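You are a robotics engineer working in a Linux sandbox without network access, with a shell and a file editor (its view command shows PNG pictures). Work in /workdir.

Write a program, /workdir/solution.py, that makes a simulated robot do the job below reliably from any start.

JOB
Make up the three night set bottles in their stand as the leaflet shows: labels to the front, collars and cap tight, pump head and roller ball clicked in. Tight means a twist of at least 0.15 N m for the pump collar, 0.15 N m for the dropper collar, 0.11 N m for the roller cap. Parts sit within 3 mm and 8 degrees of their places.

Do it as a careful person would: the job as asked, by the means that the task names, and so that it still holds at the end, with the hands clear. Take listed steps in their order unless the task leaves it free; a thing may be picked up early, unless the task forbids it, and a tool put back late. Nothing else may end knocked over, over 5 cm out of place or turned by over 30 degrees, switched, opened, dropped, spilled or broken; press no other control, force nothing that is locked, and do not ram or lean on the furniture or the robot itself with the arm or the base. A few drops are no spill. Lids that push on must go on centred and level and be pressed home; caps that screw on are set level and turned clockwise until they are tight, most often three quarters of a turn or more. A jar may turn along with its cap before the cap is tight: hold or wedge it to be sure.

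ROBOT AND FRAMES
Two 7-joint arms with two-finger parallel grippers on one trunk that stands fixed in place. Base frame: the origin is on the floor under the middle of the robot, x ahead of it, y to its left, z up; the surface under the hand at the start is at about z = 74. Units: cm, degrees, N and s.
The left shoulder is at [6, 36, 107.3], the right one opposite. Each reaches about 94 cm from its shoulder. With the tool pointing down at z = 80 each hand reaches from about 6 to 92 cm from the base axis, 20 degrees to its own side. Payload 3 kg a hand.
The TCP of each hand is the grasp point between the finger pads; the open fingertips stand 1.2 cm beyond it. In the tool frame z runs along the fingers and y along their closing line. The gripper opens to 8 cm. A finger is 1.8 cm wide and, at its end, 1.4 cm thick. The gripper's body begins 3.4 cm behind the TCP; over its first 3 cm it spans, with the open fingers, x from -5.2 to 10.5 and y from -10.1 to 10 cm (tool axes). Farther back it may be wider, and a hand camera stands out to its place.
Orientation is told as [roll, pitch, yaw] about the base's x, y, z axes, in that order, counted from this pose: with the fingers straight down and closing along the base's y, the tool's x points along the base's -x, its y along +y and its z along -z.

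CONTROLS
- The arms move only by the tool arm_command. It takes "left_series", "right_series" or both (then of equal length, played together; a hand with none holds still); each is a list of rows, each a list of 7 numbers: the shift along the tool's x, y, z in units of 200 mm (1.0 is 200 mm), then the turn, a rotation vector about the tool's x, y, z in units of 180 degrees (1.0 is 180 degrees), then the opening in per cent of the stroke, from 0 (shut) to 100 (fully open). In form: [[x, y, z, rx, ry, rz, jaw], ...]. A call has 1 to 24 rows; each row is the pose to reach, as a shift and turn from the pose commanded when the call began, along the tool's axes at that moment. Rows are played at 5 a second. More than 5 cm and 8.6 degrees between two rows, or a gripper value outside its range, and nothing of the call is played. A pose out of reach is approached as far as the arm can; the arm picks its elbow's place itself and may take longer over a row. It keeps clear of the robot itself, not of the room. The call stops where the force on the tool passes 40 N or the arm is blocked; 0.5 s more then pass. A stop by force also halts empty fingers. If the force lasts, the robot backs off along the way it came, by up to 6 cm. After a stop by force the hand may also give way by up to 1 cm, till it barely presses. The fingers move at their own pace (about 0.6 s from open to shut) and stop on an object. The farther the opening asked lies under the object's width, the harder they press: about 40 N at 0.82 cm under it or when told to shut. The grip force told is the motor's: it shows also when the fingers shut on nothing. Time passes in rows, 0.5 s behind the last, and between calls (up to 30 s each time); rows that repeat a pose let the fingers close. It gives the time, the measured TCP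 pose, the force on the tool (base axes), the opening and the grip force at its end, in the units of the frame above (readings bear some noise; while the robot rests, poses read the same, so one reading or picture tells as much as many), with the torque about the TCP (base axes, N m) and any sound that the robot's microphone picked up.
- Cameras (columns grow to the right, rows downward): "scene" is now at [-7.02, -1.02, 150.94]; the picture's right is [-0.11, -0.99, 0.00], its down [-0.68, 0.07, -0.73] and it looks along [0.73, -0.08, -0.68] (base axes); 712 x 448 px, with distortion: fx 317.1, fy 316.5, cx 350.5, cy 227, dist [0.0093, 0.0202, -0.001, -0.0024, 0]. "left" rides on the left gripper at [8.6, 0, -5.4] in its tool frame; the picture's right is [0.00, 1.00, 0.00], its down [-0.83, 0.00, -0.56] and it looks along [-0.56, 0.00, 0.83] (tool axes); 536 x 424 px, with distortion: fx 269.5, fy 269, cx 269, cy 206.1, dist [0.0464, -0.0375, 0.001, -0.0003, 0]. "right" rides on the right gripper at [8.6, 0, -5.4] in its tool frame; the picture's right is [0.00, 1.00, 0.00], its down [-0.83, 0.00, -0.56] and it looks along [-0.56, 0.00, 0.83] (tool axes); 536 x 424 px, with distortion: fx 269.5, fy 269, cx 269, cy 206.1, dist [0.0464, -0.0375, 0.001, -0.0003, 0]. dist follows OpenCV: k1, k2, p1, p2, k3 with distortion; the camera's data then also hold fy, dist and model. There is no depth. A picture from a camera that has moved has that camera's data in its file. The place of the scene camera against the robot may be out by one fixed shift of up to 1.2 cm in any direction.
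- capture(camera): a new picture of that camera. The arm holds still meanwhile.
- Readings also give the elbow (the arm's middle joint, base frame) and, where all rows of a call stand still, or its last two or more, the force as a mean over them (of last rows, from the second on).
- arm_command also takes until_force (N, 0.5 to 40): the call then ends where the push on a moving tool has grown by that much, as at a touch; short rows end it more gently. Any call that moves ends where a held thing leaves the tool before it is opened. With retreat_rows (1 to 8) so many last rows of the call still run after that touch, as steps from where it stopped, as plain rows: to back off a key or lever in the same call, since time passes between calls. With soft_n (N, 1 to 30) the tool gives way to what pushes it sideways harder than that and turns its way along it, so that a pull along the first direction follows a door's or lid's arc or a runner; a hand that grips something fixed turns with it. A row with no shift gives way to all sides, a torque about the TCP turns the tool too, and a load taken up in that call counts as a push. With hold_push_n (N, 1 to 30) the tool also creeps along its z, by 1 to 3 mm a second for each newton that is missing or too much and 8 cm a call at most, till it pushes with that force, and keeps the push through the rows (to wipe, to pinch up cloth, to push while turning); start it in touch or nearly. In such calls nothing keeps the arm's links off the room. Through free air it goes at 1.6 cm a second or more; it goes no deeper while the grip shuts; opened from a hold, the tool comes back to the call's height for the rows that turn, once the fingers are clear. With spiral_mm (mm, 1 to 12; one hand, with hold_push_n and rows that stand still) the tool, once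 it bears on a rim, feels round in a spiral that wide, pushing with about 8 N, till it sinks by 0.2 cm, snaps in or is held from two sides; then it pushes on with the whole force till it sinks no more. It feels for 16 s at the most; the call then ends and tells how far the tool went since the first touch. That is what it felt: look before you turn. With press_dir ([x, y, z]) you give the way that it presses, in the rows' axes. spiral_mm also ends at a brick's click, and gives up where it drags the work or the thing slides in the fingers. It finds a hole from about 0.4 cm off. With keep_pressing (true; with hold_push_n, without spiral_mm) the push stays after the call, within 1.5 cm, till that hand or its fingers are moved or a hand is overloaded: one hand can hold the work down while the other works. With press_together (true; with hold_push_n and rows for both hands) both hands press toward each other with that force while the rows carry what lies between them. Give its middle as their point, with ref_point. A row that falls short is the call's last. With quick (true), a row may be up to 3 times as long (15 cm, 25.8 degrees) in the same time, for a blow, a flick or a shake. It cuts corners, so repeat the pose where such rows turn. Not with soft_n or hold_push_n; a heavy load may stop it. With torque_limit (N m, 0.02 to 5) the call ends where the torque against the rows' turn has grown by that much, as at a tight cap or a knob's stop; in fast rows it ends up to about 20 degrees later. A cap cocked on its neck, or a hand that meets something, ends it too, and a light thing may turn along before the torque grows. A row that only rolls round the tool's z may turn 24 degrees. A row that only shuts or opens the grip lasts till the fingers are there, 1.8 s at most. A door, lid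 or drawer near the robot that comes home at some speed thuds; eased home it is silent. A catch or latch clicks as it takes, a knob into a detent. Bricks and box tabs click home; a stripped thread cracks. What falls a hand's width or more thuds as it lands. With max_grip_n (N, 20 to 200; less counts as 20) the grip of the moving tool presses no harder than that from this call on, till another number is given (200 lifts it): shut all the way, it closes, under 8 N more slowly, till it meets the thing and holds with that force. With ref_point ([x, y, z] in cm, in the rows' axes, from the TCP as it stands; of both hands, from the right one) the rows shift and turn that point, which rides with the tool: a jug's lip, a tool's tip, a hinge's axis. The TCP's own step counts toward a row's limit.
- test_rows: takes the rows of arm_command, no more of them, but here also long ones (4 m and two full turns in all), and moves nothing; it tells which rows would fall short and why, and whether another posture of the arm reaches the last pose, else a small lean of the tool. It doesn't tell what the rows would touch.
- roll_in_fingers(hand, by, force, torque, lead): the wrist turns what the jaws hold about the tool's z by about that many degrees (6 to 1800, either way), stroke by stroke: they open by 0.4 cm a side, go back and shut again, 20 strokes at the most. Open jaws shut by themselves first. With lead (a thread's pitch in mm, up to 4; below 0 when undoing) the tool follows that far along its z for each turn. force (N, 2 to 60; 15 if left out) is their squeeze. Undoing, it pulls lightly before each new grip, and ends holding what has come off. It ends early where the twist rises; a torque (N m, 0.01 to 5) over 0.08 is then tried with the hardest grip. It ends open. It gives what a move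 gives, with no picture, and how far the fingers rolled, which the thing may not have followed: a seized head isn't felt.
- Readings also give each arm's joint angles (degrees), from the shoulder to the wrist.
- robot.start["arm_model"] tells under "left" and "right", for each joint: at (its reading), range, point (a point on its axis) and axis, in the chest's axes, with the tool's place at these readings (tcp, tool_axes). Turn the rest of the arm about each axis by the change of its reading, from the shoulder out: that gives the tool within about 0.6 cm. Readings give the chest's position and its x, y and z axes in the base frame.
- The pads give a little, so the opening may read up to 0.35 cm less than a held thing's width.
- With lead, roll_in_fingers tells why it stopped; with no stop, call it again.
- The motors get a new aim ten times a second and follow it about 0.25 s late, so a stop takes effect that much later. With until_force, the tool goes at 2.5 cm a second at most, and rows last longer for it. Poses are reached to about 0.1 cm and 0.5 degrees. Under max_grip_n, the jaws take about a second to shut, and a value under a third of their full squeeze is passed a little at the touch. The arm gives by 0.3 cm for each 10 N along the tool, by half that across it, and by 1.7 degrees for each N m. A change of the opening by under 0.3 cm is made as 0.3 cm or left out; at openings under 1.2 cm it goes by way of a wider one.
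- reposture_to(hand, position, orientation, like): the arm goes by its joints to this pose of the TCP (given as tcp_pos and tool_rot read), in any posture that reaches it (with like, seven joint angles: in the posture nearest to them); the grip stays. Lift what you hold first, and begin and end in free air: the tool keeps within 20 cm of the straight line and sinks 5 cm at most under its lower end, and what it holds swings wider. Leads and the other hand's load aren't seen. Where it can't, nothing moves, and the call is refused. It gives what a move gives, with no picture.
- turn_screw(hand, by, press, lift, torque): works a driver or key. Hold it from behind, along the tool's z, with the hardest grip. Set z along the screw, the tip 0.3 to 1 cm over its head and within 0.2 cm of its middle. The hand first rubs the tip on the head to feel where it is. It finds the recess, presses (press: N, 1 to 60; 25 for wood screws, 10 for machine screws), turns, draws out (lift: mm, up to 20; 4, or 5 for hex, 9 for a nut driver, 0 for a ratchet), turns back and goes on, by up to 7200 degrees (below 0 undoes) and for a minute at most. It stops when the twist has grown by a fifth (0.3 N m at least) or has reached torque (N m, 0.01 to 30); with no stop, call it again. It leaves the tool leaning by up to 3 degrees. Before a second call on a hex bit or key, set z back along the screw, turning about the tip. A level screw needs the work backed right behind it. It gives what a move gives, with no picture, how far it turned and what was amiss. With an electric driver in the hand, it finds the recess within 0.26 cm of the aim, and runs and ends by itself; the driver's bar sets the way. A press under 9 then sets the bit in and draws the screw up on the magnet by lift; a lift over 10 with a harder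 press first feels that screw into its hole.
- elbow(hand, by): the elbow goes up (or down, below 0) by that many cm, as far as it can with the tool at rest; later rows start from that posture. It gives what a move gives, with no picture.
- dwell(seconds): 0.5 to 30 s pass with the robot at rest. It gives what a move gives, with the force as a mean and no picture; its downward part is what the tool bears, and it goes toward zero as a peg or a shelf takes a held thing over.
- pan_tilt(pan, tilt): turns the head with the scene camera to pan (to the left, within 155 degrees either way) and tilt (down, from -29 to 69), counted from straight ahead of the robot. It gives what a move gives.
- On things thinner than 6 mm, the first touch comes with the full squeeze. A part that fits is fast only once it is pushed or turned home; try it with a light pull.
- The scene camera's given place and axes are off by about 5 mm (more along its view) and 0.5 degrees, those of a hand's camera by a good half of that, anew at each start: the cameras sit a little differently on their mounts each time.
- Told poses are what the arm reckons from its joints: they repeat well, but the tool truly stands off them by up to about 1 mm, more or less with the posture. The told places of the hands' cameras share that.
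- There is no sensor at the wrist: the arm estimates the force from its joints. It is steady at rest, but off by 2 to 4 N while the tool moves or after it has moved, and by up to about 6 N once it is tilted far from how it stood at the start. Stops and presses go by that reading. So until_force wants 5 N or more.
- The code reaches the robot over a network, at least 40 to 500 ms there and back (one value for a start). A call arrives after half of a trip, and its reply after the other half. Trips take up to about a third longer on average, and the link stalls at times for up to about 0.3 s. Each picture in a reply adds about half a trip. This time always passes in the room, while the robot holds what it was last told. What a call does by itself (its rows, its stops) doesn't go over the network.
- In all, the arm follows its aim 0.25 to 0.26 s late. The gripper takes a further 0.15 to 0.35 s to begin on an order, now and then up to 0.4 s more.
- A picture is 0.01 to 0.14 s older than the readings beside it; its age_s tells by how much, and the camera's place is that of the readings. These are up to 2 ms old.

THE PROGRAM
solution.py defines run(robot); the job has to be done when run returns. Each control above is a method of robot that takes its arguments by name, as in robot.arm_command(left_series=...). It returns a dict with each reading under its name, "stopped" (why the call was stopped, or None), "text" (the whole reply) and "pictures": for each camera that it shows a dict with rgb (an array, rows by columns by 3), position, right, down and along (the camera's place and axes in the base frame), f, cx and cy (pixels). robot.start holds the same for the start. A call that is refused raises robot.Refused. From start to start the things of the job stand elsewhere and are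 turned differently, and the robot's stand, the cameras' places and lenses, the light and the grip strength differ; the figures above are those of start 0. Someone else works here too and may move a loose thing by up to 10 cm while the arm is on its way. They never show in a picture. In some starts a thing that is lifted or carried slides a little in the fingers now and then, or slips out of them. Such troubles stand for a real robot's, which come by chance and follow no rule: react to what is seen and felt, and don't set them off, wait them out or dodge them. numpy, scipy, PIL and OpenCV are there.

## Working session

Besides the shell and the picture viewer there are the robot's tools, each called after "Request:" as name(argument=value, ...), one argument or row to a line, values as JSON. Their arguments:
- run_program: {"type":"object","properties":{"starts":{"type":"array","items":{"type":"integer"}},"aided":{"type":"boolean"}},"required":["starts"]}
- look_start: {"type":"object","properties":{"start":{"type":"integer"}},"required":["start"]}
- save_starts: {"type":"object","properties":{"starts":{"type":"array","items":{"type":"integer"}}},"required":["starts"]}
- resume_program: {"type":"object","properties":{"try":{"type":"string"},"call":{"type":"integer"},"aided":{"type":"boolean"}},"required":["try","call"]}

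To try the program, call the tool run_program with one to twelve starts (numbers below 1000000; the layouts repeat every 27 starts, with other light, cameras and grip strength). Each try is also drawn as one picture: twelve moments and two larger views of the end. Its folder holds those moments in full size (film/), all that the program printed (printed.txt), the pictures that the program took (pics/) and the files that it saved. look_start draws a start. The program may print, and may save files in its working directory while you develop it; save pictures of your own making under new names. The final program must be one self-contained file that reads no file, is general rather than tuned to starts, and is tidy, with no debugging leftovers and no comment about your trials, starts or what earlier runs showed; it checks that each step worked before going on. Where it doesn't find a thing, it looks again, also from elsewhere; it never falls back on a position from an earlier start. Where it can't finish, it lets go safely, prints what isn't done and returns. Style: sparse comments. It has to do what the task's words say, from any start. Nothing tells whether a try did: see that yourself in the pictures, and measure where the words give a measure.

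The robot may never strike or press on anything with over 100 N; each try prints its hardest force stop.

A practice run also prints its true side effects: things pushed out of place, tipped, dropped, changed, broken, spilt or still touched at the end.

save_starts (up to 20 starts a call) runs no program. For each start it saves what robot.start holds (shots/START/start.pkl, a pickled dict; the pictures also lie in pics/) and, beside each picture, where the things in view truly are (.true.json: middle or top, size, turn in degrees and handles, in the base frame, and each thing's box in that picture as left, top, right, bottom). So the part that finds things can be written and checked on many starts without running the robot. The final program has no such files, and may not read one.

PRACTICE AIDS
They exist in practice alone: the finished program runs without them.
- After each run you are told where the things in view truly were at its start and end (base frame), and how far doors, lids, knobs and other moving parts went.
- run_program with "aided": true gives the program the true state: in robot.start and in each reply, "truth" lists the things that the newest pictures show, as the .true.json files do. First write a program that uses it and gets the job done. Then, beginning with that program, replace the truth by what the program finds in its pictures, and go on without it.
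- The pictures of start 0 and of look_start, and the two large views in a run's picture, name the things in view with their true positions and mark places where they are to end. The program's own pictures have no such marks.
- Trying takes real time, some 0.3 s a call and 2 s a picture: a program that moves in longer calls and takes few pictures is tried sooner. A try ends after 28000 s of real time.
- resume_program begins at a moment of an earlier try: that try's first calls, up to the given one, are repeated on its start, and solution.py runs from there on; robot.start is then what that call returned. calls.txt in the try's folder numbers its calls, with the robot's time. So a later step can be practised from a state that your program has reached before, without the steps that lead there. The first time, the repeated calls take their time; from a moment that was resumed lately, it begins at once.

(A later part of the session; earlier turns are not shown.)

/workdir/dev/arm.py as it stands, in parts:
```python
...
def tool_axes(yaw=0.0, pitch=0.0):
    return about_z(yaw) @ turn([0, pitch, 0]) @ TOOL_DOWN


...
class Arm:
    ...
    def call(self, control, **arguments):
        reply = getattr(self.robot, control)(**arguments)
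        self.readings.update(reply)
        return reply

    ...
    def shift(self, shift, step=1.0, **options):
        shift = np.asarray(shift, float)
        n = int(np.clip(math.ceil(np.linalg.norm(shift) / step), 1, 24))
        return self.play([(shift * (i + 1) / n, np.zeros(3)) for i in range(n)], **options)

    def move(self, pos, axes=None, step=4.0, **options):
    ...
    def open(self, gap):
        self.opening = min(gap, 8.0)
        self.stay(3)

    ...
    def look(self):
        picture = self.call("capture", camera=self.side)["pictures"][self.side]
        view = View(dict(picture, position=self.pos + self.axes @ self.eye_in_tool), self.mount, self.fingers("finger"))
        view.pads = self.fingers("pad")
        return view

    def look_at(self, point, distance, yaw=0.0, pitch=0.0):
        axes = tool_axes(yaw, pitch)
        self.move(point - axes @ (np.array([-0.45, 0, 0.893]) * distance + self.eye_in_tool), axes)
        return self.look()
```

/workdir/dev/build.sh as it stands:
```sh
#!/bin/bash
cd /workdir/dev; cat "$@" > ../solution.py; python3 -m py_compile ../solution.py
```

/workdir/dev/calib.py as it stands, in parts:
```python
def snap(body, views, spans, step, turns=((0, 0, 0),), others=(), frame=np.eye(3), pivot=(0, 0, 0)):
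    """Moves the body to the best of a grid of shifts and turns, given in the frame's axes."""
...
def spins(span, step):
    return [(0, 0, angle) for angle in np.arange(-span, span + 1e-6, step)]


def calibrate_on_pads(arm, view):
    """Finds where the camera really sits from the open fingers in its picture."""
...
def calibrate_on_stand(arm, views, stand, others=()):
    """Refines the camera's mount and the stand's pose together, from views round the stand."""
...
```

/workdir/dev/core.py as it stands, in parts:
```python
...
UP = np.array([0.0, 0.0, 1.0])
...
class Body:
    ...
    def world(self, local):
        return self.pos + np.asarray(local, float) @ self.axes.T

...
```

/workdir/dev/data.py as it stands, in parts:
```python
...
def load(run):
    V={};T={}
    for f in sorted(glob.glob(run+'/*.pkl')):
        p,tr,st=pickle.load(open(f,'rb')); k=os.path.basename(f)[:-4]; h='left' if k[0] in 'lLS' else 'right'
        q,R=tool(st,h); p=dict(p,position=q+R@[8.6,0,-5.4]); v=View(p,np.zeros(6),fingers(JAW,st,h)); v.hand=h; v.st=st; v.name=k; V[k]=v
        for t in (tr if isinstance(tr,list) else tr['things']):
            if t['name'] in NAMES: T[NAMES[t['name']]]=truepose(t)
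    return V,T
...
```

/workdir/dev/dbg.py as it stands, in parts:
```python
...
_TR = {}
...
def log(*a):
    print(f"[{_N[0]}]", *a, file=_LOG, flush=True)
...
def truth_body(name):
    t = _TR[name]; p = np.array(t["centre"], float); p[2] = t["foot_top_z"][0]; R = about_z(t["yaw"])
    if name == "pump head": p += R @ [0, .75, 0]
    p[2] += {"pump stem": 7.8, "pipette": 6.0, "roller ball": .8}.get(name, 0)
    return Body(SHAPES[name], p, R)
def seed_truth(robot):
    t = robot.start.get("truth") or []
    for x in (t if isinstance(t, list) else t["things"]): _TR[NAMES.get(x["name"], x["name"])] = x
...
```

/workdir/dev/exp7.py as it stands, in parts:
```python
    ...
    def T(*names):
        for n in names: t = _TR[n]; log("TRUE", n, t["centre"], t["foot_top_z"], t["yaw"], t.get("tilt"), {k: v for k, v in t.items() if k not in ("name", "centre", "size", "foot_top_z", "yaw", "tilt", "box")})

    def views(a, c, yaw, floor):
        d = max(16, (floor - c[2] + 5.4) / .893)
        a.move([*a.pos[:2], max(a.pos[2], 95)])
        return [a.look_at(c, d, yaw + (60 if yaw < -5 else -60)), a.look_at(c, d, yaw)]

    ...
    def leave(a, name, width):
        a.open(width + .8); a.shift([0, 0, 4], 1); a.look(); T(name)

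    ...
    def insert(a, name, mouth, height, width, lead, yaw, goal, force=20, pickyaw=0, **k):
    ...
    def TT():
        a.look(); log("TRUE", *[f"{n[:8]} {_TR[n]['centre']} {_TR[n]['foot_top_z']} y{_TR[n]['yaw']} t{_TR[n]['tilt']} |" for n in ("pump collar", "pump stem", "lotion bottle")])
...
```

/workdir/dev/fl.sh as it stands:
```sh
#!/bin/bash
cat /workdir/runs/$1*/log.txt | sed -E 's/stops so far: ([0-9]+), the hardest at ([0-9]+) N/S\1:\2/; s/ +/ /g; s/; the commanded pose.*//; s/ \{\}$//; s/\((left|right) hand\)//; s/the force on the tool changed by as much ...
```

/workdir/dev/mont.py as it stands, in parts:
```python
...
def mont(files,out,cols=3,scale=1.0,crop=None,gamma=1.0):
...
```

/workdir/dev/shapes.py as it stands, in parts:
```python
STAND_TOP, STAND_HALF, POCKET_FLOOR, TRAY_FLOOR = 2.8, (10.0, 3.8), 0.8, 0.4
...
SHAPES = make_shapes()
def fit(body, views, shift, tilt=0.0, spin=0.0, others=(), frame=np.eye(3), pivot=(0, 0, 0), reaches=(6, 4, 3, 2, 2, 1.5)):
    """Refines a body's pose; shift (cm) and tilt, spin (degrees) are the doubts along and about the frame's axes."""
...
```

Request:
resume_program(
  try="032_start3",
  call=230,
  aided=true,
)

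```text
start 3: the program ran to its end; ended at 465 s after 71 calls; force stops 0; side effects: none; picture: runs/048_start3/film.png
truly, at the start (base frame, cm): bottle stand middle [72.9, 4.2, 75.4], turned -94.0 degrees; lotion bottle middle [76.0, 34.5, 79.4], turned -76.0 degrees; serum bottle middle [77.2, -14.7, 78.4], turned -104.0 degrees; eye gel bottle middle [76.0, 24.0, 78.0], turned -102.0 degrees; pump stem middle [76.5, 41.0, 79.8], turned -90.0 degrees; dropper pipette middle [79.5, -31.5, 79.2], turned -84.0 degrees; pump collar middle [69.0, 37.0, 75.3], turned -90.0 degrees; pump head middle [69.2, 27.8, 75.3], turned -20.0 degrees; dropper collar middle [70.6, -18.9, 75.3], turned -84.0 degrees; roller ball middle [72.6, -32.3, 75.7], turned -84.0 degrees; roller cap middle [75.2, -24.5, 76.0], turned -84.0 degrees; left serum tray middle [73.0, 31.5, 78.2], turned -90.0 degrees; right serum tray middle [75.0, -22.5, 77.3], turned -84.0 degrees
truly, at the end (base frame, cm): bottle stand middle [72.9, 4.2, 75.4], turned -95.0 degrees; lotion bottle middle [73.5, 10.5, 79.8], turned -95.0 degrees; serum bottle middle [73.0, 4.2, 78.8], turned -95.0 degrees; eye gel bottle middle [72.4, -1.8, 78.4], turned -95.0 degrees; pump stem middle [73.7, 10.5, 82.2], turned -160.0 degrees; dropper pipette middle [79.5, -31.5, 79.2], turned -84.0 degrees; pump collar middle [73.6, 10.5, 84.5], turned 84.0 degrees; pump head middle [69.2, 27.8, 75.3], turned -20.0 degrees; dropper collar middle [70.6, -18.9, 75.3], turned -84.0 degrees; roller ball middle [72.6, -32.3, 75.7], turned -84.0 degrees; roller cap middle [75.2, -24.5, 76.0], turned -84.0 degrees; left serum tray middle [73.0, 31.5, 78.2], turned -90.0 degrees; night set leaflet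 middle [105.0, 15.0, 87.3], turned -88.0 degrees; right serum tray middle [75.0, -22.5, 77.3], turned -84.0 degrees
```

```bash
cd /workdir/dev; ./fl.sh 048 190 | grep -E "STEP|TRUE|heard"
```

```text
[10] STEP 0 hand 38.5 Tz 0.0 Fz 24.3 collar-bottle 228.0 collar-hand 94.0 [83.6, 85.4] stand -95.0 None
[12] STEP 1 hand 33.1 Tz 0.17 Fz 25.6 collar-bottle 222.0 collar-hand 93.0 [83.6, 85.4] stand -95.0 None
[14] STEP 2 hand 28.4 Tz 0.02 Fz 25.8 collar-bottle 218.0 collar-hand 94.0 [83.6, 85.4] stand -95.0 None
[16] STEP 3 hand 23.6 Tz -0.14 Fz 24.5 collar-bottle 213.0 collar-hand 93.0 [83.6, 85.4] stand -95.0 None
[18] STEP 4 hand 18.3 Tz 0.26 Fz 24.0 collar-bottle 209.0 collar-hand 94.0 [83.6, 85.4] stand -95.0 None
[20] STEP 5 hand 13.5 Tz 0.18 Fz 25.3 collar-bottle 206.0 collar-hand 96.0 [83.6, 85.4] stand -95.0 None
[22] STEP 6 hand 8.7 Tz 0.31 Fz 22.7 collar-bottle 202.0 collar-hand 96.0 [83.6, 85.4] stand -95.0 None
[24] STEP 7 hand 3.3 Tz 0.14 Fz 20.6 collar-bottle 201.0 collar-hand 101.0 [83.6, 85.4] stand -95.0 None
[26] STEP 8 hand -1.3 Tz 0.14 Fz 23.2 collar-bottle 200.0 collar-hand 104.0 [83.6, 85.4] stand -95.0 None
[28] STEP 9 hand -6.2 Tz 0.45 Fz 21.5 collar-bottle 196.0 collar-hand 105.0 [83.6, 85.4] stand -95.0 None
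[30] STEP 10 hand -10.7 Tz 0.55 Fz 22.0 collar-bottle 192.0 collar-hand 106.0 [83.6, 85.4] stand -95.0 None
[32] STEP 11 hand -15.6 Tz 0.54 Fz 25.3 collar-bottle 188.0 collar-hand 107.0 [83.5, 85.4] stand -95.0 None
[34] STEP 12 hand -20.6 Tz 0.7 Fz 21.2 collar-bottle 184.0 collar-hand 108.0 [83.5, 85.4] stand -95.0 None
[36] STEP 13 hand -25.4 Tz 0.81 Fz 24.3 collar-bottle 181.0 collar-hand 109.0 [83.5, 85.4] stand -95.0 None
[38] STEP 14 hand -30.3 Tz 0.96 Fz 21.9 collar-bottle 179.0 collar-hand 112.0 [83.5, 85.4] stand -95.0 None
[40] STEP 15 hand -35.6 Tz 0.78 Fz 21.2 collar-bottle 179.0 collar-hand 118.0 [83.5, 85.4] stand -95.0 None
[42] STEP 16 hand -40.7 Tz 0.76 Fz 20.9 collar-bottle 179.0 collar-hand 123.0 [83.5, 85.4] stand -95.0 None
[44] STEP 17 hand -46.0 Tz 0.31 Fz 21.1 collar-bottle 179.0 collar-hand 128.0 [83.5, 85.4] stand -95.0 None
[46] STEP 18 hand -51.2 Tz 0.41 Fz 21.4 collar-bottle 179.0 collar-hand 133.0 [83.5, 85.4] stand -95.0 None
[48] STEP 19 hand -55.5 Tz 0.72 Fz 23.2 collar-bottle 179.0 collar-hand 138.0 [83.5, 85.4] stand -95.0 None
[50] STEP 20 hand -60.1 Tz 0.64 Fz 22.4 collar-bottle 179.0 collar-hand 142.0 [83.5, 85.4] stand -95.0 None
[52] STEP 21 hand -65.2 Tz 0.93 Fz 24.1 collar-bottle 179.0 collar-hand 147.0 [83.5, 85.4] stand -95.0 None
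[54] STEP 22 hand -70.3 Tz 0.84 Fz 23.7 collar-bottle 179.0 collar-hand 152.0 [83.5, 85.4] stand -95.0 None
[56] STEP 23 hand -75.6 Tz 0.69 Fz 21.1 collar-bottle 179.0 collar-hand 158.0 [83.5, 85.4] stand -95.0 None
[58] STEP 24 hand -81.0 Tz 0.38 Fz 20.9 collar-bottle 179.0 collar-hand 163.0 [83.5, 85.4] stand -95.0 None
[60] STEP 25 hand -85.1 Tz 1.05 Fz 21.7 collar-bottle 179.0 collar-hand 167.0 [83.5, 85.4] stand -95.0 None
[62] STEP 26 hand -89.7 Tz 1.01 Fz 23.0 collar-bottle 179.0 collar-hand 172.0 [83.5, 85.4] stand -95.0 None
[64] STEP 27 hand -94.9 Tz 0.96 Fz 24.6 collar-bottle 179.0 collar-hand 177.0 [83.5, 85.4] stand -95.0 None
[66] STEP 28 hand -100.2 Tz 0.62 Fz 22.2 collar-bottle 179.0 collar-hand 182.0 [83.5, 85.4] stand -95.0 None
[68] STEP 29 hand -105.1 Tz 0.81 Fz 21.4 collar-bottle 179.0 collar-hand 187.0 [83.5, 85.5] stand -95.0 None
[71] TRUE pump col [73.6, 10.5, 84.5] [83.6, 85.4] y84.0 t0 | pump ste [73.7, 10.5, 82.2] [77.0, 87.4] y-160.0 t0 | lotion b [73.5, 10.5, 79.8] [74.8, 84.8] y-95.0 t0 |
```

```bash
cd /workdir/dev; tail -2 ../runs/048_start3/calls.txt; cat head6.py > exp7.py; cat >> exp7.py <<'EOF'
    a.opening = 8
    mouth = np.array([73.52, 10.53, 84.8])
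    st = truth_body("pump stem"); st.pos[2] = 84.8
    vs = views(a, mouth + UP * 2, 0, 95)
    col = Body(SHAPES["pump collar"], st.pos - UP * 1.25, np.eye(3))
    sh = fit(st, vs, (.2, .2, .1), 0, 0, [col], reaches=(4, 3, 2, 2, 1.5)); log("STEM", st.pos, sh)
    sh = fit(col, vs, (.2, .2, .1), 0, 0, [st], reaches=(4, 3, 2, 2, 1.5)); log("COLLAR", col.pos, sh); TT()
    mouth[:2] = st.pos[:2]
    held = insert(a, "pump head", mouth + UP * 2.6, 1.3, 1.8, 0, -95, mouth[2] + 1.9, force=40, pickyaw=_TR["pump head"]["yaw"] + 90, push=10, spiral=2)
    for f in (12, 18, 24, 30, 35):
        p0 = a.pos
        r = a.shift(D * 2.4, .1, until_force=6); a.look(); T("pump head", "pump stem"); log("PRESS", a.force, a.pos, r.get("heard"))
        if r.get("heard"): break
    leave(a, "pump head", 1.8); TT()
    a.look_at(mouth + UP * 1, 18, -60)
EOF
./build.sh core.py shapes.py arm.py calib.py dbg.py exp7.py
```

```text
300 464.4 s arm_command
301 464.5 s capture
```

Request:
resume_program(
  try="048_start3",
  call=301,
  aided=true,
)

```text
start 3: the program ran to its end; ended at 536 s after 50 calls; force stops 0; side effects: none; picture: runs/049_start3/film.png
truly, at the start (base frame, cm): bottle stand middle [72.9, 4.2, 75.4], turned -94.0 degrees; lotion bottle middle [76.0, 34.5, 79.4], turned -76.0 degrees; serum bottle middle [77.2, -14.7, 78.4], turned -104.0 degrees; eye gel bottle middle [76.0, 24.0, 78.0], turned -102.0 degrees; pump stem middle [76.5, 41.0, 79.8], turned -90.0 degrees; dropper pipette middle [79.5, -31.5, 79.2], turned -84.0 degrees; pump collar middle [69.0, 37.0, 75.3], turned -90.0 degrees; pump head middle [69.2, 27.8, 75.3], turned -20.0 degrees; dropper collar middle [70.6, -18.9, 75.3], turned -84.0 degrees; roller ball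 middle [72.6, -32.3, 75.7], turned -84.0 degrees; roller cap middle [75.2, -24.5, 76.0], turned -84.0 degrees; left serum tray middle [73.0, 31.5, 78.2], turned -90.0 degrees; right serum tray middle [75.0, -22.5, 77.3], turned -84.0 degrees
truly, at the end (base frame, cm): bottle stand middle [72.9, 4.2, 75.4], turned -95.0 degrees; lotion bottle middle [73.5, 10.5, 79.8], turned -95.0 degrees; serum bottle middle [73.0, 4.2, 78.8], turned -95.0 degrees; eye gel bottle middle [72.4, -1.8, 78.4], turned -95.0 degrees; pump stem middle [73.7, 10.5, 82.2], turned -159.0 degrees; dropper pipette middle [79.5, -31.5, 79.2], turned -84.0 degrees; pump collar middle [73.5, 10.5, 84.5], turned 84.0 degrees; pump head middle [72.9, 10.6, 87.5], turned -96.0 degrees; dropper collar middle [70.6, -18.9, 75.3], turned -84.0 degrees; roller ball middle [72.6, -32.3, 75.7], turned -84.0 degrees; roller cap middle [75.2, -24.5, 76.0], turned -84.0 degrees; left serum tray middle [73.0, 31.5, 78.2], turned -90.0 degrees; night set leaflet middle [105.0, 15.0, 87.3], turned -88.0 degrees; right serum tray middle [75.0, -22.5, 77.3], turned -84.0 degrees
```

```bash
cd /workdir/dev; ./fl.sh 049 200 | tail -50
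```

```text
[15] 483s l arm_4 {'max_grip_n': 40} p[69.59 28.55 75.7 ] r[-0.1, -0.1, 70.4] F[-0.3, -2.2, 3.5] Tz0.13 g1.73/32.0 S1:56
[15] grasp [ 0.059 -0.005 1.271]
[16] 484s l arm_4 p[69.6 28.54 77.66] r[-0.1, -0.1, 70.4] F[-1.1, -0.4, 0.1] Tz0.04 g1.73/31.8 S1:56
[17] 486s l arm_9 p[69.53 28.47 97.1 ] r[-0.1, -0.1, 70.4] F[-1.8, -0.8, -2.1] Tz-0.08 g1.73/31.4 S1:56
[18] 490s l arm_14 p[73.63 10.49 97.14] r[-0.2, -0.3, -5.1] F[-0.6, 1.6, 2.3] Tz-0.03 g1.73/31.8 S1:56
[19] 491s l arm_4 p[73.81 10.56 91.08] r[-0.2, -0.2, -5.0] F[-1.9, -1.3, 1.8] Tz0.11 g1.73/31.7 S1:56
[20] HELD pump head moved [ 0.109 -0.003 -0.162] [-0. 1.6 -0. ] score 0.41 0.31 gap 1.73
[21] 492s l arm_3 p[73.77 10.53 89.22] r[0.1, 0.2, -4.7] F[0.3, -1.8, 0.5] Tz0.09 g1.73/31.7 S1:56
[22] 493s l arm_2 p[73.78 10.45 88.83] r[0.1, 0.2, -4.6] F[0.5, 0.4, 2.6] Tz-0.07 g1.73/32.0 S1:56
[23] 494s l arm_2 p[73.77 10.42 88.88] r[0.1, 0.2, -4.6] F[-1.1, -2.6, 1.3] Tz-0.16 g1.73/32.0 S1:56
[24] 495s l arm_2 p[73.77 10.56 88.98] r[0.1, 0.2, -4.6] F[-2.4, -2.2, 2.0] Tz-0.27 g1.73/31.9 S1:56
[25] 496s l arm_2 p[73.71 10.43 88.97] r[0.0, 0.2, -4.6] F[-1.6, 0.2, 1.8] Tz0.07 g1.73/31.4 S1:56
[26] 498s l arm_2 p[73.71 10.46 88.92] r[0.1, 0.2, -4.6] F[-1.5, 0.9, 1.7] Tz-0.07 g1.73/31.8 S1:56
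[27] 498s l arm_2 p[73.82 10.57 88.93] r[0.0, 0.2, -4.6] F[-2.1, -2.6, 2.2] Tz-0.25 g1.73/31.9 S1:56
[28] 499s l arm_2 p[73.72 10.44 88.87] r[0.1, 0.2, -4.6] F[0.5, 0.8, 1.4] Tz0.09 g1.73/31.5 S1:56
[29] 500s l arm_2 p[73.77 10.49 88.96] r[0.1, 0.2, -4.6] F[-3.0, -1.9, 0.3] Tz-0.01 g1.73/31.9 S1:56
[29] hover miss [0.008 0. 0.29 ]
[30] 503s l arm_14 {'until_force': 6} p[73.78 10.49 88.38] r[0.1, 0.2, -4.6] F[-0.8, -1.2, 1.7] Tz-0.06 g1.73/31.6 S1:56 stopped in row 10 : F
[30] DOWN pump head left 0.41
[31] TRUE pump head [73.0, 10.6, 88.0] [87.1, 88.9] -96.0 0
[32] 520s l arm_2 {'hold_push_n': 10, 'spiral_mm': 2} p[73.92 10.42 88. ] r[0.1, -0.1, -5.2] F[-1.2, 2.0, 9.3] Tz0.22 g1.73/32.3 the left tool went since the first touch: [0.07, -0.04, -0.29] S1:56
[32] SPIRAL pump head left 0.03
[33] 522s l arm_5 {'until_force': 6} p[73.97 10.42 88. ] r[0.0, -0.2, -4.7] F[-1.7, 1.5, 14.0] Tz0.01 g1.73/31.8 S1:56
[33] DOWN pump head left 0.03
[34] TRUE pump head [73.1, 10.5, 87.6] [86.7, 88.5] -96.0 0
[35] 523s l arm_24 {'until_force': 6} p[74.03 10.45 87.95] r[0.1, 0.0, -4.7] F[-3.6, 0.2, 3.0] Tz0.0 g1.73/32.2 S1:56 stopped in row 4 : F
[36] TRUE pump head [73.2, 10.5, 87.6] [86.7, 88.5] -96.0 0
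[36] TRUE pump stem [73.8, 10.5, 82.2] [77.0, 87.5] -159.0 1
[36] PRESS [-3.6 0.2 3. ] [74.03 10.45 87.95] None
[37] 525s l arm_24 {'until_force': 6} p[74.01 10.44 87.95] r[0.0, 0.4, -4.7] F[-3.0, -2.6, 3.2] Tz0.09 g1.73/32.5 S1:56 stopped in row 5 : F
[38] TRUE pump head [73.2, 10.5, 87.6] [86.6, 88.5] -96.0 0
[38] TRUE pump stem [73.8, 10.5, 82.2] [77.0, 87.5] -159.0 1
[38] PRESS [-3. -2.6 3.2] [74.01 10.44 87.95] None
[39] 527s l arm_24 {'until_force': 6} p[73.98 10.44 87.95] r[0.0, 0.3, -4.7] F[-1.9, -2.5, 2.6] Tz0.03 g1.73/32.1 S1:56 stopped in row 5 : F
[40] TRUE pump head [73.2, 10.5, 87.6] [86.6, 88.5] -96.0 0
[40] TRUE pump stem [73.8, 10.5, 82.2] [77.0, 87.5] -159.0 1
[40] PRESS [-1.9 -2.5 2.6] [73.98 10.44 87.95] None
[41] 528s l arm_24 {'until_force': 6} p[73.96 10.44 87.94] r[0.0, 0.3, -4.7] F[-1.7, -0.5, 1.1] Tz0.22 g1.73/31.5 S1:56 stopped in row 6 : F
[42] TRUE pump head [73.1, 10.5, 87.6] [86.6, 88.5] -96.0 0
[42] TRUE pump stem [73.8, 10.4, 82.2] [77.0, 87.5] -159.0 1
[42] PRESS [-1.7 -0.5 1.1] [73.96 10.44 87.94] None
[43] 530s l arm_24 {'until_force': 6} p[73.98 10.44 87.94] r[0.0, 0.4, -4.7] F[-1.9, 0.4, 2.2] Tz0.18 g1.73/31.9 S1:56 stopped in row 5 : F
[44] TRUE pump head [73.2, 10.5, 87.6] [86.6, 88.5] -96.0 0
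[44] TRUE pump stem [73.8, 10.4, 82.2] [77.0, 87.5] -159.0 1
[44] PRESS [-1.9 0.4 2.2] [73.98 10.44 87.94] None
[45] 532s l arm_3 p[74.02 10.35 87.93] r[0.0, 0.3, -4.7] F[-1.6, -1.0, 1.4] Tz0.15 g2.62/0.1 S1:56
[46] 533s l arm_4 p[73.93 10.42 91.94] r[0.0, 0.3, -4.7] F[-1.3, -1.7, -1.1] Tz-0.09 g2.62/0.1 S1:56
[47] TRUE pump head [72.9, 10.6, 87.5] [86.6, 88.4] -96.0 1
[48] TRUE pump col [73.5, 10.5, 84.5] [83.6, 85.4] y84.0 t0 | pump ste [73.7, 10.5, 82.2] [77.0, 87.4] y-159.0 t0 | lotion b [73.5, 10.5, 79.8] [74.8, 84.8] y-95.0 t0 |
[49] 536s l arm_10 p[73.97 9.98 96.52] r[0.0, 0.0, -60.1] F[-2.6, -1.5, 0.7] Tz0.09 g2.62/0.0 S1:56
```

```bash
cd /workdir/dev; cat head6.py > exp7.py; cat >> exp7.py <<'EOF'
    a.opening = 0
    for f in (12, 18, 24, 30, 35):
        r = a.shift(D * 2.4, .1, until_force=f); a.look(); T("pump head", "pump stem"); log("PRESS", a.force, a.pos, r.get("heard"))
        if r.get("heard"): break
    a.shift([0, 0, .8], .1); a.look(); T("pump head", "pump stem", "lotion bottle")
    a.shift([0, 0, -.8], .1)
    leave(a, "pump head", 1.8); TT()
    a.opening = 8
    a.look_at(np.array([73.5, 10.5, 86]), 18, -60)
EOF
./build.sh core.py shapes.py arm.py calib.py dbg.py exp7.py
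```

```text
(no output)
```

Request:
resume_program(
  try="049_start3",
  call=332,
  aided=true,
)

```text
start 3: the program ran to its end; ended at 525 s after 15 calls; force stops 0; side effects: none; picture: runs/050_start3/film.png
truly, at the start (base frame, cm): bottle stand middle [72.9, 4.2, 75.4], turned -94.0 degrees; lotion bottle middle [76.0, 34.5, 79.4], turned -76.0 degrees; serum bottle middle [77.2, -14.7, 78.4], turned -104.0 degrees; eye gel bottle middle [76.0, 24.0, 78.0], turned -102.0 degrees; pump stem middle [76.5, 41.0, 79.8], turned -90.0 degrees; dropper pipette middle [79.5, -31.5, 79.2], turned -84.0 degrees; pump collar middle [69.0, 37.0, 75.3], turned -90.0 degrees; pump head middle [69.2, 27.8, 75.3], turned -20.0 degrees; dropper collar middle [70.6, -18.9, 75.3], turned -84.0 degrees; roller ball middle [72.6, -32.3, 75.7], turned -84.0 degrees; roller cap middle [75.2, -24.5, 76.0], turned -84.0 degrees; left serum tray middle [73.0, 31.5, 78.2], turned -90.0 degrees; right serum tray middle [75.0, -22.5, 77.3], turned -84.0 degrees
truly, at the end (base frame, cm): bottle stand middle [72.9, 4.2, 75.4], turned -95.0 degrees; lotion bottle middle [73.5, 10.5, 79.8], turned -95.0 degrees; serum bottle middle [73.0, 4.2, 78.8], turned -95.0 degrees; eye gel bottle middle [72.4, -1.8, 78.4], turned -95.0 degrees; pump stem middle [73.6, 10.5, 82.2], turned -159.0 degrees; dropper pipette middle [79.5, -31.5, 79.2], turned -84.0 degrees; pump collar middle [73.5, 10.5, 84.5], turned 84.0 degrees; pump head middle [72.9, 10.6, 87.2], turned -96.0 degrees; dropper collar middle [70.6, -18.9, 75.3], turned -84.0 degrees; roller ball middle [72.6, -32.3, 75.7], turned -84.0 degrees; roller cap middle [75.2, -24.5, 76.0], turned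 -84.0 degrees; left serum tray middle [73.0, 31.5, 78.2], turned -90.0 degrees; night set leaflet middle [105.0, 15.0, 87.3], turned -88.0 degrees; right serum tray middle [75.0, -22.5, 77.3], turned -84.0 degrees
```

```bash
cd /workdir/dev; ./fl.sh 050 200 | tail -50
```

```text
[1] 506s l arm_24 {'until_force': 12} p[73.75 10.48 88.12] r[-0.1, -0.3, -4.6] F[-0.6, -0.1, 2.4] Tz-0.29 g1.73/31.9 S1:56 stopped in row 12 : F
[2] TRUE pump head [72.9, 10.6, 87.7] [86.8, 88.6] -96.0 0
[2] TRUE pump stem [73.7, 10.5, 82.2] [77.0, 87.4] -160.0 0
[2] PRESS [-0.6 -0.1 2.4] [73.75 10.48 88.12] None
[3] 510s l arm_24 {'until_force': 18} p[73.71 10.53 87.98] r[-0.1, 0.2, -4.6] F[-0.3, 0.9, 2.2] Tz-0.06 g1.73/32.1 S1:56 stopped in row 15 : F
[4] TRUE pump head [72.9, 10.6, 87.6] [86.7, 88.5] -96.0 0
[4] TRUE pump stem [73.6, 10.5, 82.2] [77.0, 87.4] -159.0 0
[4] PRESS [-0.3 0.9 2.2] [73.71 10.53 87.98] None
[5] 514s l arm_24 {'until_force': 24} p[73.69 10.5 87.59] r[-0.4, -0.2, -4.6] F[-2.8, -0.1, 2.1] Tz-0.1 g1.73/31.9 heard: snap S1:56 stopped in row 20 : F
[6] TRUE pump head [72.9, 10.6, 87.2] [86.3, 88.1] -96.0 0
[6] TRUE pump stem [73.6, 10.5, 82.2] [77.0, 87.4] -159.0 0
[6] PRESS [-2.8 -0.1 2.1] [73.69 10.5 87.59] snap
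[7] 516s l arm_8 p[73.64 10.38 88.35] r[0.1, 0.3, -4.5] F[-2.2, -0.6, -0.5] Tz-0.16 g1.73/31.6 S1:56
[8] TRUE pump head [72.8, 10.5, 88.0] [87.0, 88.9] -96.0 1
[8] TRUE pump stem [73.6, 10.4, 82.9] [77.7, 88.2] -159.0 1
[8] TRUE lotion bottle [73.5, 10.5, 80.5] [75.5, 85.6] -95.0 1
[9] 519s l arm_8 p[73.66 10.42 87.61] r[0.1, 0.3, -4.5] F[-2.4, -1.3, 1.1] Tz-0.05 g1.73/32.0 S1:56
[10] 520s l arm_3 p[73.65 10.4 87.52] r[0.1, 0.3, -4.5] F[-1.5, -1.7, 1.0] Tz-0.01 g2.62/0.1 S1:56
[11] 522s l arm_4 p[73.65 10.43 91.6 ] r[0.0, 0.3, -4.5] F[0.0, -0.7, 0.0] Tz-0.01 g2.62/0.1 S1:56
[12] TRUE pump head [72.9, 10.6, 87.2] [86.3, 88.1] -96.0 1
[13] TRUE pump col [73.5, 10.5, 84.5] [83.6, 85.4] y84.0 t0 | pump ste [73.6, 10.5, 82.2] [77.0, 87.4] y-159.0 t0 | lotion b [73.5, 10.5, 79.8] [74.8, 84.8] y-95.0 t0 |
[14] 525s l arm_10 p[73.73 9.99 96.68] r[0.0, 0.0, -60.4] F[-3.5, -2.0, 1.0] Tz0.0 g7.99/0.3 S1:56
```

```bash
cd /workdir/dev; cat mont.py; cat ../tab.py | head -30; ls ../shots/3 ../shots/3/pics; python3 - <<'EOF'
import cv2,sys
sys.path.insert(0,'/workdir/dev')
from mont import mont
import glob
ims=[]
for s in (0,7,12,17,21,25):
    f=glob.glob(f'/workdir/shots/{s}/pics/*scene.png')[0]
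    im=cv2.imread(f); cv2.putText(im,str(s),(5,20),0,.7,(0,255,255),2); ims.append(im)
mont(ims,'/workdir/m.png',2,1.2,gamma=1)
EOF
```

```text
import sys,cv2,numpy as np
def mont(files,out,cols=3,scale=1.0,crop=None,gamma=1.0):
    ims=[]
    for f in files:
        im=cv2.imread(f) if isinstance(f,str) else f
        if crop: im=im[crop[1]:crop[3],crop[0]:crop[2]]
        if gamma!=1: im=(255*(im/255.)**gamma).astype(np.uint8)
        im=cv2.resize(im,None,fx=scale,fy=scale,interpolation=cv2.INTER_CUBIC)
        if isinstance(f,str): cv2.putText(im,f.split('/')[-1][:-4],(4,14),0,0.5,(0,255,255),1)
        ims.append(im)
    h=max(i.shape[0] for i in ims); w=max(i.shape[1] for i in ims)
    W=np.zeros((h*((len(ims)+cols-1)//cols),w*cols,3),np.uint8)
    for k,i in enumerate(ims): W[k//cols*h:k//cols*h+i.shape[0],k%cols*w:k%cols*w+i.shape[1]]=i
    cv2.imwrite(out,W)
if __name__=='__main__':
    import argparse
    a=argparse.ArgumentParser(); a.add_argument('f',nargs='+'); a.add_argument('-o',default='/workdir/m.png'); a.add_argument('-c',type=int,default=3); a.add_argument('-s',type=float,default=1); a.add_argument('-g',type=float,default=1); a.add_argument('--crop',type=int,nargs=4)
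    a=a.parse_args(); mont(a.f,a.o,a.c,a.s,a.crop,a.g)
import json,pickle,glob
for s in range(27):
    T={}
    for c in ['scene','left','right']:
        for t in json.load(open(f'shots/{s}/pics/000_{c}.true.json'))['things']: T[t['name']]=t
    d=pickle.load(open(f'shots/{s}/start.pkl','rb'))
    print(s,d['left_tcp_pos'],d['right_tcp_pos'],d['head pan, tilt'])
    print('   ',' | '.join(f"{n.replace(' serum','')[:12]} {t['centre'][0]:.1f},{t['centre'][1]:.1f},{t['foot_top_z'][0]:.1f} {t['yaw']:.0f}" for n,t in T.items()))
../shots/3:
pics
start.pkl

../shots/3/pics:
000_left.json
000_left.png
000_left.true.json
000_right.json
000_right.png
000_right.true.json
000_scene.json
000_scene.png
000_scene.true.json
```

View /workdir/m.png

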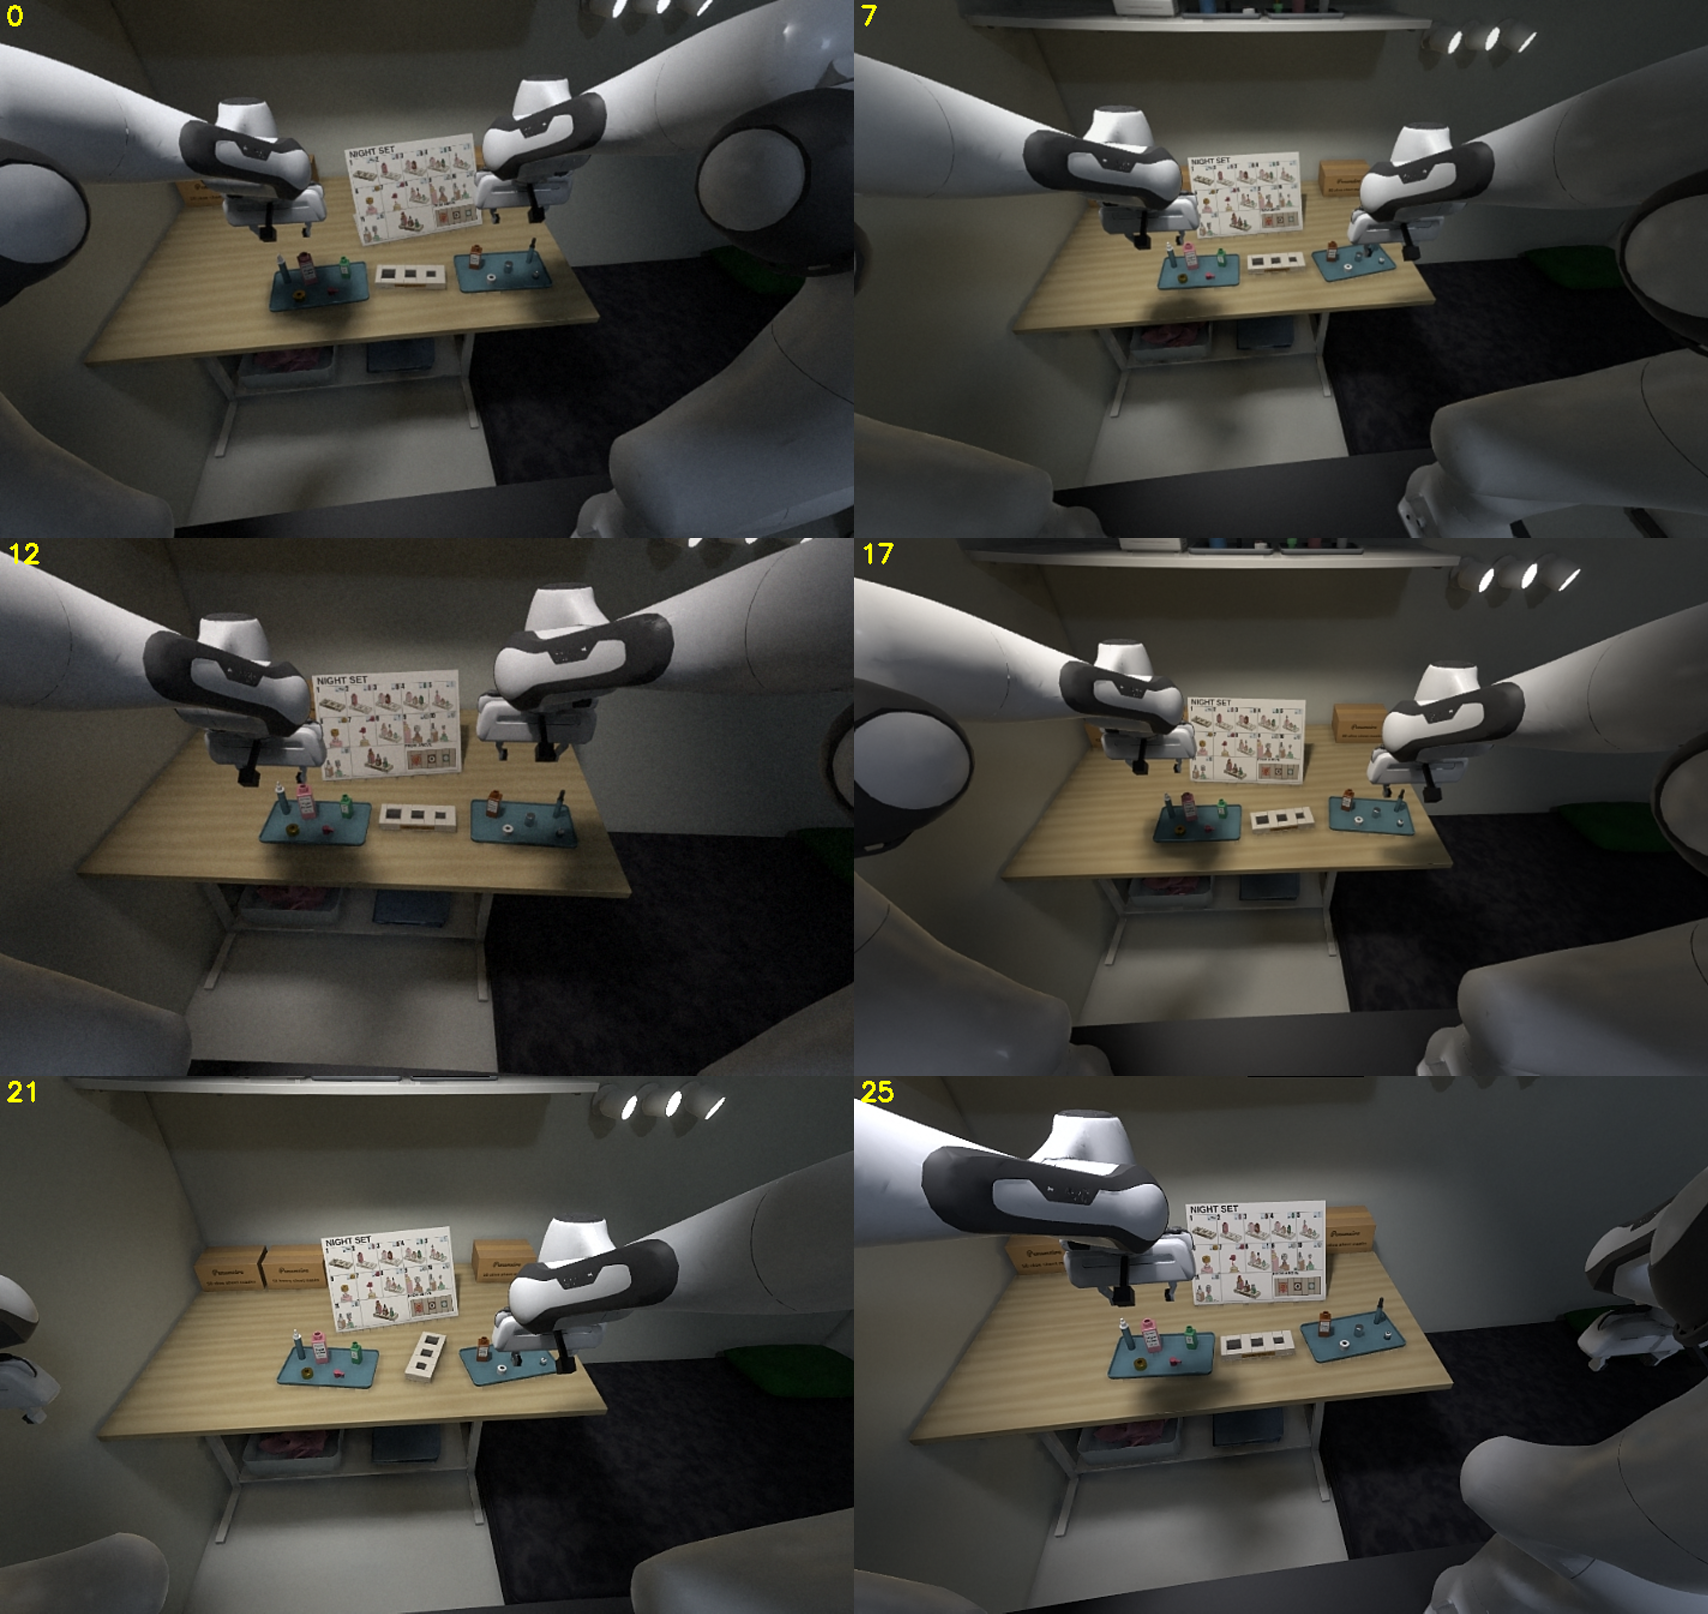

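```bash
cd /workdir; python3 - <<'EOF'
import json,pickle,numpy as np
for s in range(27):
    T={}
    for c in ['scene','left','right']:
        for t in json.load(open(f'shots/{s}/pics/000_{c}.true.json'))['things']: T[t['name']]=t
    d=pickle.load(open(f'shots/{s}/start.pkl','rb'))
    f=lambda n:(f"{T[n]['centre'][0]:.0f},{T[n]['centre'][1]:.0f},{T[n]['yaw']:.0f}" if n in T else '-')
    r=lambda n,k:(f"{np.hypot(T[n]['centre'][0]-6,T[n]['centre'][1]-36*k):.0f}" if n in T else '-')
    print(s,'L',np.round(d['left_tcp_pos']).astype(int),np.round(d['left_tool_rot']).astype(int),'R',np.round(d['right_tcp_pos']).astype(int),np.round(d['right_tool_rot']).astype(int),'stand',f('bottle stand'),'lt',f('left serum tray'),'rt',f('right serum tray'),'leaf',f('night set leaflet'),'reach',r('lotion bottle',1),r('eye gel bottle',1),r('pump stem',1),r('serum bottle',-1),r('dropper pipette',-1), 'z',T['bottle stand']['foot_top_z'][0])
d=pickle.load(open('shots/3/start.pkl','rb'))
print(json.dumps(d['arm_model']['left'])[:1500]); print(T['night set leaflet'])
EOF
```

```text
0 L [ 64  23 101] [0 0 0] R [ 60 -29 104] [0 0 0] stand 74,-6,-97 lt 74,20,-86 rt 74,-33,-91 leaf - reach 71 75 71 72 72 z 74.0
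1 L [ 62  18 108] [0 0 0] R [ 50 -24 100] [0 0 0] stand 75,-6,-91 lt 73,22,-90 rt 75,-34,-102 leaf - reach 71 73 71 74 - z 74.0
2 L [ 45  30 106] [0 0 0] R [ 60 -17 101] [0 0 0] stand 77,10,-94 lt - rt 78,-19,-88 leaf - reach 75 75 76 78 76 z 74.0
3 L [ 51  31 101] [0 0 0] R [ 52 -23 104] [0 0 0] stand 73,4,-94 lt 73,32,-90 rt 75,-22,-84 leaf - reach 70 71 71 74 74 z 74.0
4 L [ 62  15 108] [0 0 0] R [ 48 -26 108] [0 0 0] stand 74,-6,-92 lt 74,20,-94 rt 73,-33,-90 leaf - reach 72 74 73 71 71 z 74.0
5 L [ 58  28 100] [0 0 0] R [ 60 -27 101] [0 0 0] stand 74,4,-88 lt 74,31,-96 rt 74,-22,-88 leaf - reach 72 72 73 74 72 z 74.0
6 L [ 56  15 107] [0 0 0] R [ 57 -23 104] [0 0 0] stand 78,-6,-84 lt 78,22,-90 rt 79,-32,-98 leaf - reach 76 78 76 78 75 z 74.0
7 L [ 56  20 106] [0 0 0] R [ 50 -33 103] [0 0 0] stand 80,-10,-90 lt 79,16,-91 rt 80,-38,-80 leaf - reach 78 81 77 76 80 z 74.0
8 L [ 65  22 110] [0 0 0] R [ 62 -29  99] [0 0 0] stand 75,-5,-90 lt 74,22,-93 rt 74,-35,-92 leaf - reach 72 74 72 72 72 z 74.0
9 L [ 65  18 105] [0 0 0] R [ 63 -30 108] [0 0 0] stand 75,-6,-92 lt 78,22,-90 rt 78,-34,-93 leaf - reach 76 78 76 76 76 z 74.0
10 L [ 56  23 108] [0 0 0] R [ 34 -67 102] [0 0 0] stand 76,-5,-101 lt 78,22,-90 rt - leaf - reach 76 78 76 78 77 z 74.0
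11 L [ 47  27 104] [0 0 0] R [ 54 -25 107] [0 0 0] stand 78,4,-86 lt 78,32,-90 rt 78,-22,-89 leaf - reach 75 76 76 78 76 z 74.0
12 L [ 55  30 103] [0 0 0] R [ 59 -17 107] [0 0 0] stand 75,5,-90 lt 73,32,-90 rt 75,-23,-93 leaf - reach 70 71 71 75 72 z 74.0
13 L [ 52  21 103] [0 0 0] R [ 38 -63  99] [0 0 0] stand 72,6,-86 lt 73,32,-90 rt - leaf - reach 70 71 71 73 74 z 74.0
14 L [50 19 99] [0 0 0] R [ 60 -34 105] [0 0 0] stand 72,-9,-91 lt 73,16,-90 rt 75,-36,-96 leaf - reach 72 75 71 73 73 z 74.0
15 L [ 56  33 102] [0 0 0] R [ 54 -20 108] [0 0 0] stand 74,4,-87 lt 73,30,-88 rt 75,-22,-88 leaf - reach 70 71 70 75 73 z 74.0
16 L [ 52  17 108] [0 0 0] R [ 36 -65 104] [0 0 0] stand 72,0,-88 lt 73,26,-90 rt - leaf - reach 70 72 70 72 73 z 74.0
17 L [ 62  26 104] [0 0 0] R [ 52 -33 103] [0 0 0] stand 72,-5,-83 lt 73,22,-90 rt 75,-35,-98 leaf - reach 71 73 71 73 71 z 74.0
18 L [ 63  17 107] [0 0 0] R [ 55 -40 102] [0 0 0] stand 73,-11,-90 lt 73,15,-90 rt 74,-38,-88 leaf - reach 72 75 71 71 73 z 74.0
19 L [ 56  23 100] [0 0 0] R [ 58 -30 110] [0 0 0] stand 75,0,-90 lt 74,26,-93 rt 73,-27,-93 leaf - reach 72 73 72 72 70 z 74.0
20 L [ 48  18 104] [0 0 0] R [ 58 -21  99] [0 0 0] stand 72,0,-93 lt 73,26,-90 rt 74,-26,-97 leaf - reach 70 72 - 74 71 z 74.0
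21 L [ 39  62 104] [0 0 0] R [ 49 -28 102] [0 0 0] stand 82,-8,160 lt - rt 79,-33,-80 leaf - reach 79 79 79 75 78 z 74.0
22 L [64 11 99] [0 0 0] R [ 32 -69 103] [0 0 0] stand 75,-10,-90 lt 73,16,-90 rt - leaf 105,1,-85 reach 72 75 71 71 71 z 74.0
23 L [ 58  26 108] [0 0 0] R [ 60 -29 106] [0 0 0] stand 80,5,-90 lt 78,32,-90 rt 79,-25,-101 leaf - reach 75 76 76 80 75 z 74.0
24 L [ 33  68 100] [0 0 0] R [ 57 -14 105] [0 0 0] stand 70,10,-91 lt - rt 74,-19,-89 leaf - reach 70 70 71 75 72 z 74.0
25 L [ 53  15 109] [0 0 0] R [ 34 -67 101] [0 0 0] stand 73,-6,-90 lt 74,20,-94 rt - leaf - reach 72 74 72 71 74 z 74.0
26 L [ 48  20 105] [0 0 0] R [ 51 -22 109] [0 0 0] stand 72,-6,-84 lt 73,22,-90 rt 74,-33,-86 leaf - reach 71 73 71 71 72 z 74.0
{"at": [2.02, -11.74, 4.55, 142.21, 1.22, 49.49, 5.65], "range": [[-164.0, 164.0], [-99.0, 99.0], [-164.0, 164.0], [6.0, 174.0], [-164.0, 164.0], [-33.0, 179.0], [-209.0, 119.0]], "point": [[6.0, 36.0, 0.0], [6.0, 36.0, 0.0], [-0.43, 36.23, 30.94], [7.6, 35.29, 32.61], [41.96, 31.69, 13.95], [41.96, 31.69, 13.95], [50.72, 30.82, 3.25]], "axis": [[0.0, 0.0, -1.0], [0.0353, 0.9994, 0.0], [0.2034, -0.0072, -0.9791], [0.1128, 0.9935, 0.0162], [-0.7567, 0.0754, 0.6495], [0.0991, 0.9951, 0.0], [-0.0001, 0.0001, 1.0]], "slides": [false, false, false, false, false, false, false], "tcp": [50.72, 30.82, -6.75], "tool_axes": [[-1.0, 0.0006, -0.0001], [0.0006, 1.0, -0.0001], [0.0001, -0.0001, -1.0]]}Traceback (most recent call last):
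  File "<stdin>", line 11, in <module>
KeyError: 'night set leaflet'
```

```bash
cd /workdir/dev; cat > exp8.py <<'EOF'


@guard
def run(robot):
    seed_truth(robot)
    readings = dict(robot.start)
    L, R = Arm(robot, readings, "left"), Arm(robot, readings, "right")
    def home(a):
        a.move([*a.pos[:2], max(a.pos[2], 97)]); a.opening = 8; a.move([46, 46 * a.sign, 102], tool_axes())
    home(L); home(R)
    L.call("capture", camera="scene")
    for a in (R, L):
        s = truth_body("stand"); top = s.world((0, 0, STAND_TOP))
        t = _TR.get(a.side + " serum tray")
        c = np.r_[t["centre"][:2], 75] if t else top + [0, 27 * a.sign, -2]
        v = a.look_at(c - [0, 5 * a.sign, 0], 34); calibrate_on_pads(a, v)
        a.look_at(c, 28, 50 * a.sign)
        a.look_at(c, 28, -50 * a.sign)
        v = a.look_at(top, 26); snap(s, [v], (1, 1, 0), .1, spins(2, 1))
        vs = [v, a.look_at(top, 20, -75 * a.sign), a.look_at(top, 20, 40 * a.sign, -15)]
        sh = calibrate_on_stand(a, vs, s); log("CALIB", a.side, a.mount, sh, s.pos, s.yaw)
        home(a)
EOF
./build.sh core.py shapes.py arm.py calib.py dbg.py exp8.py
```

```text
(no output)
```

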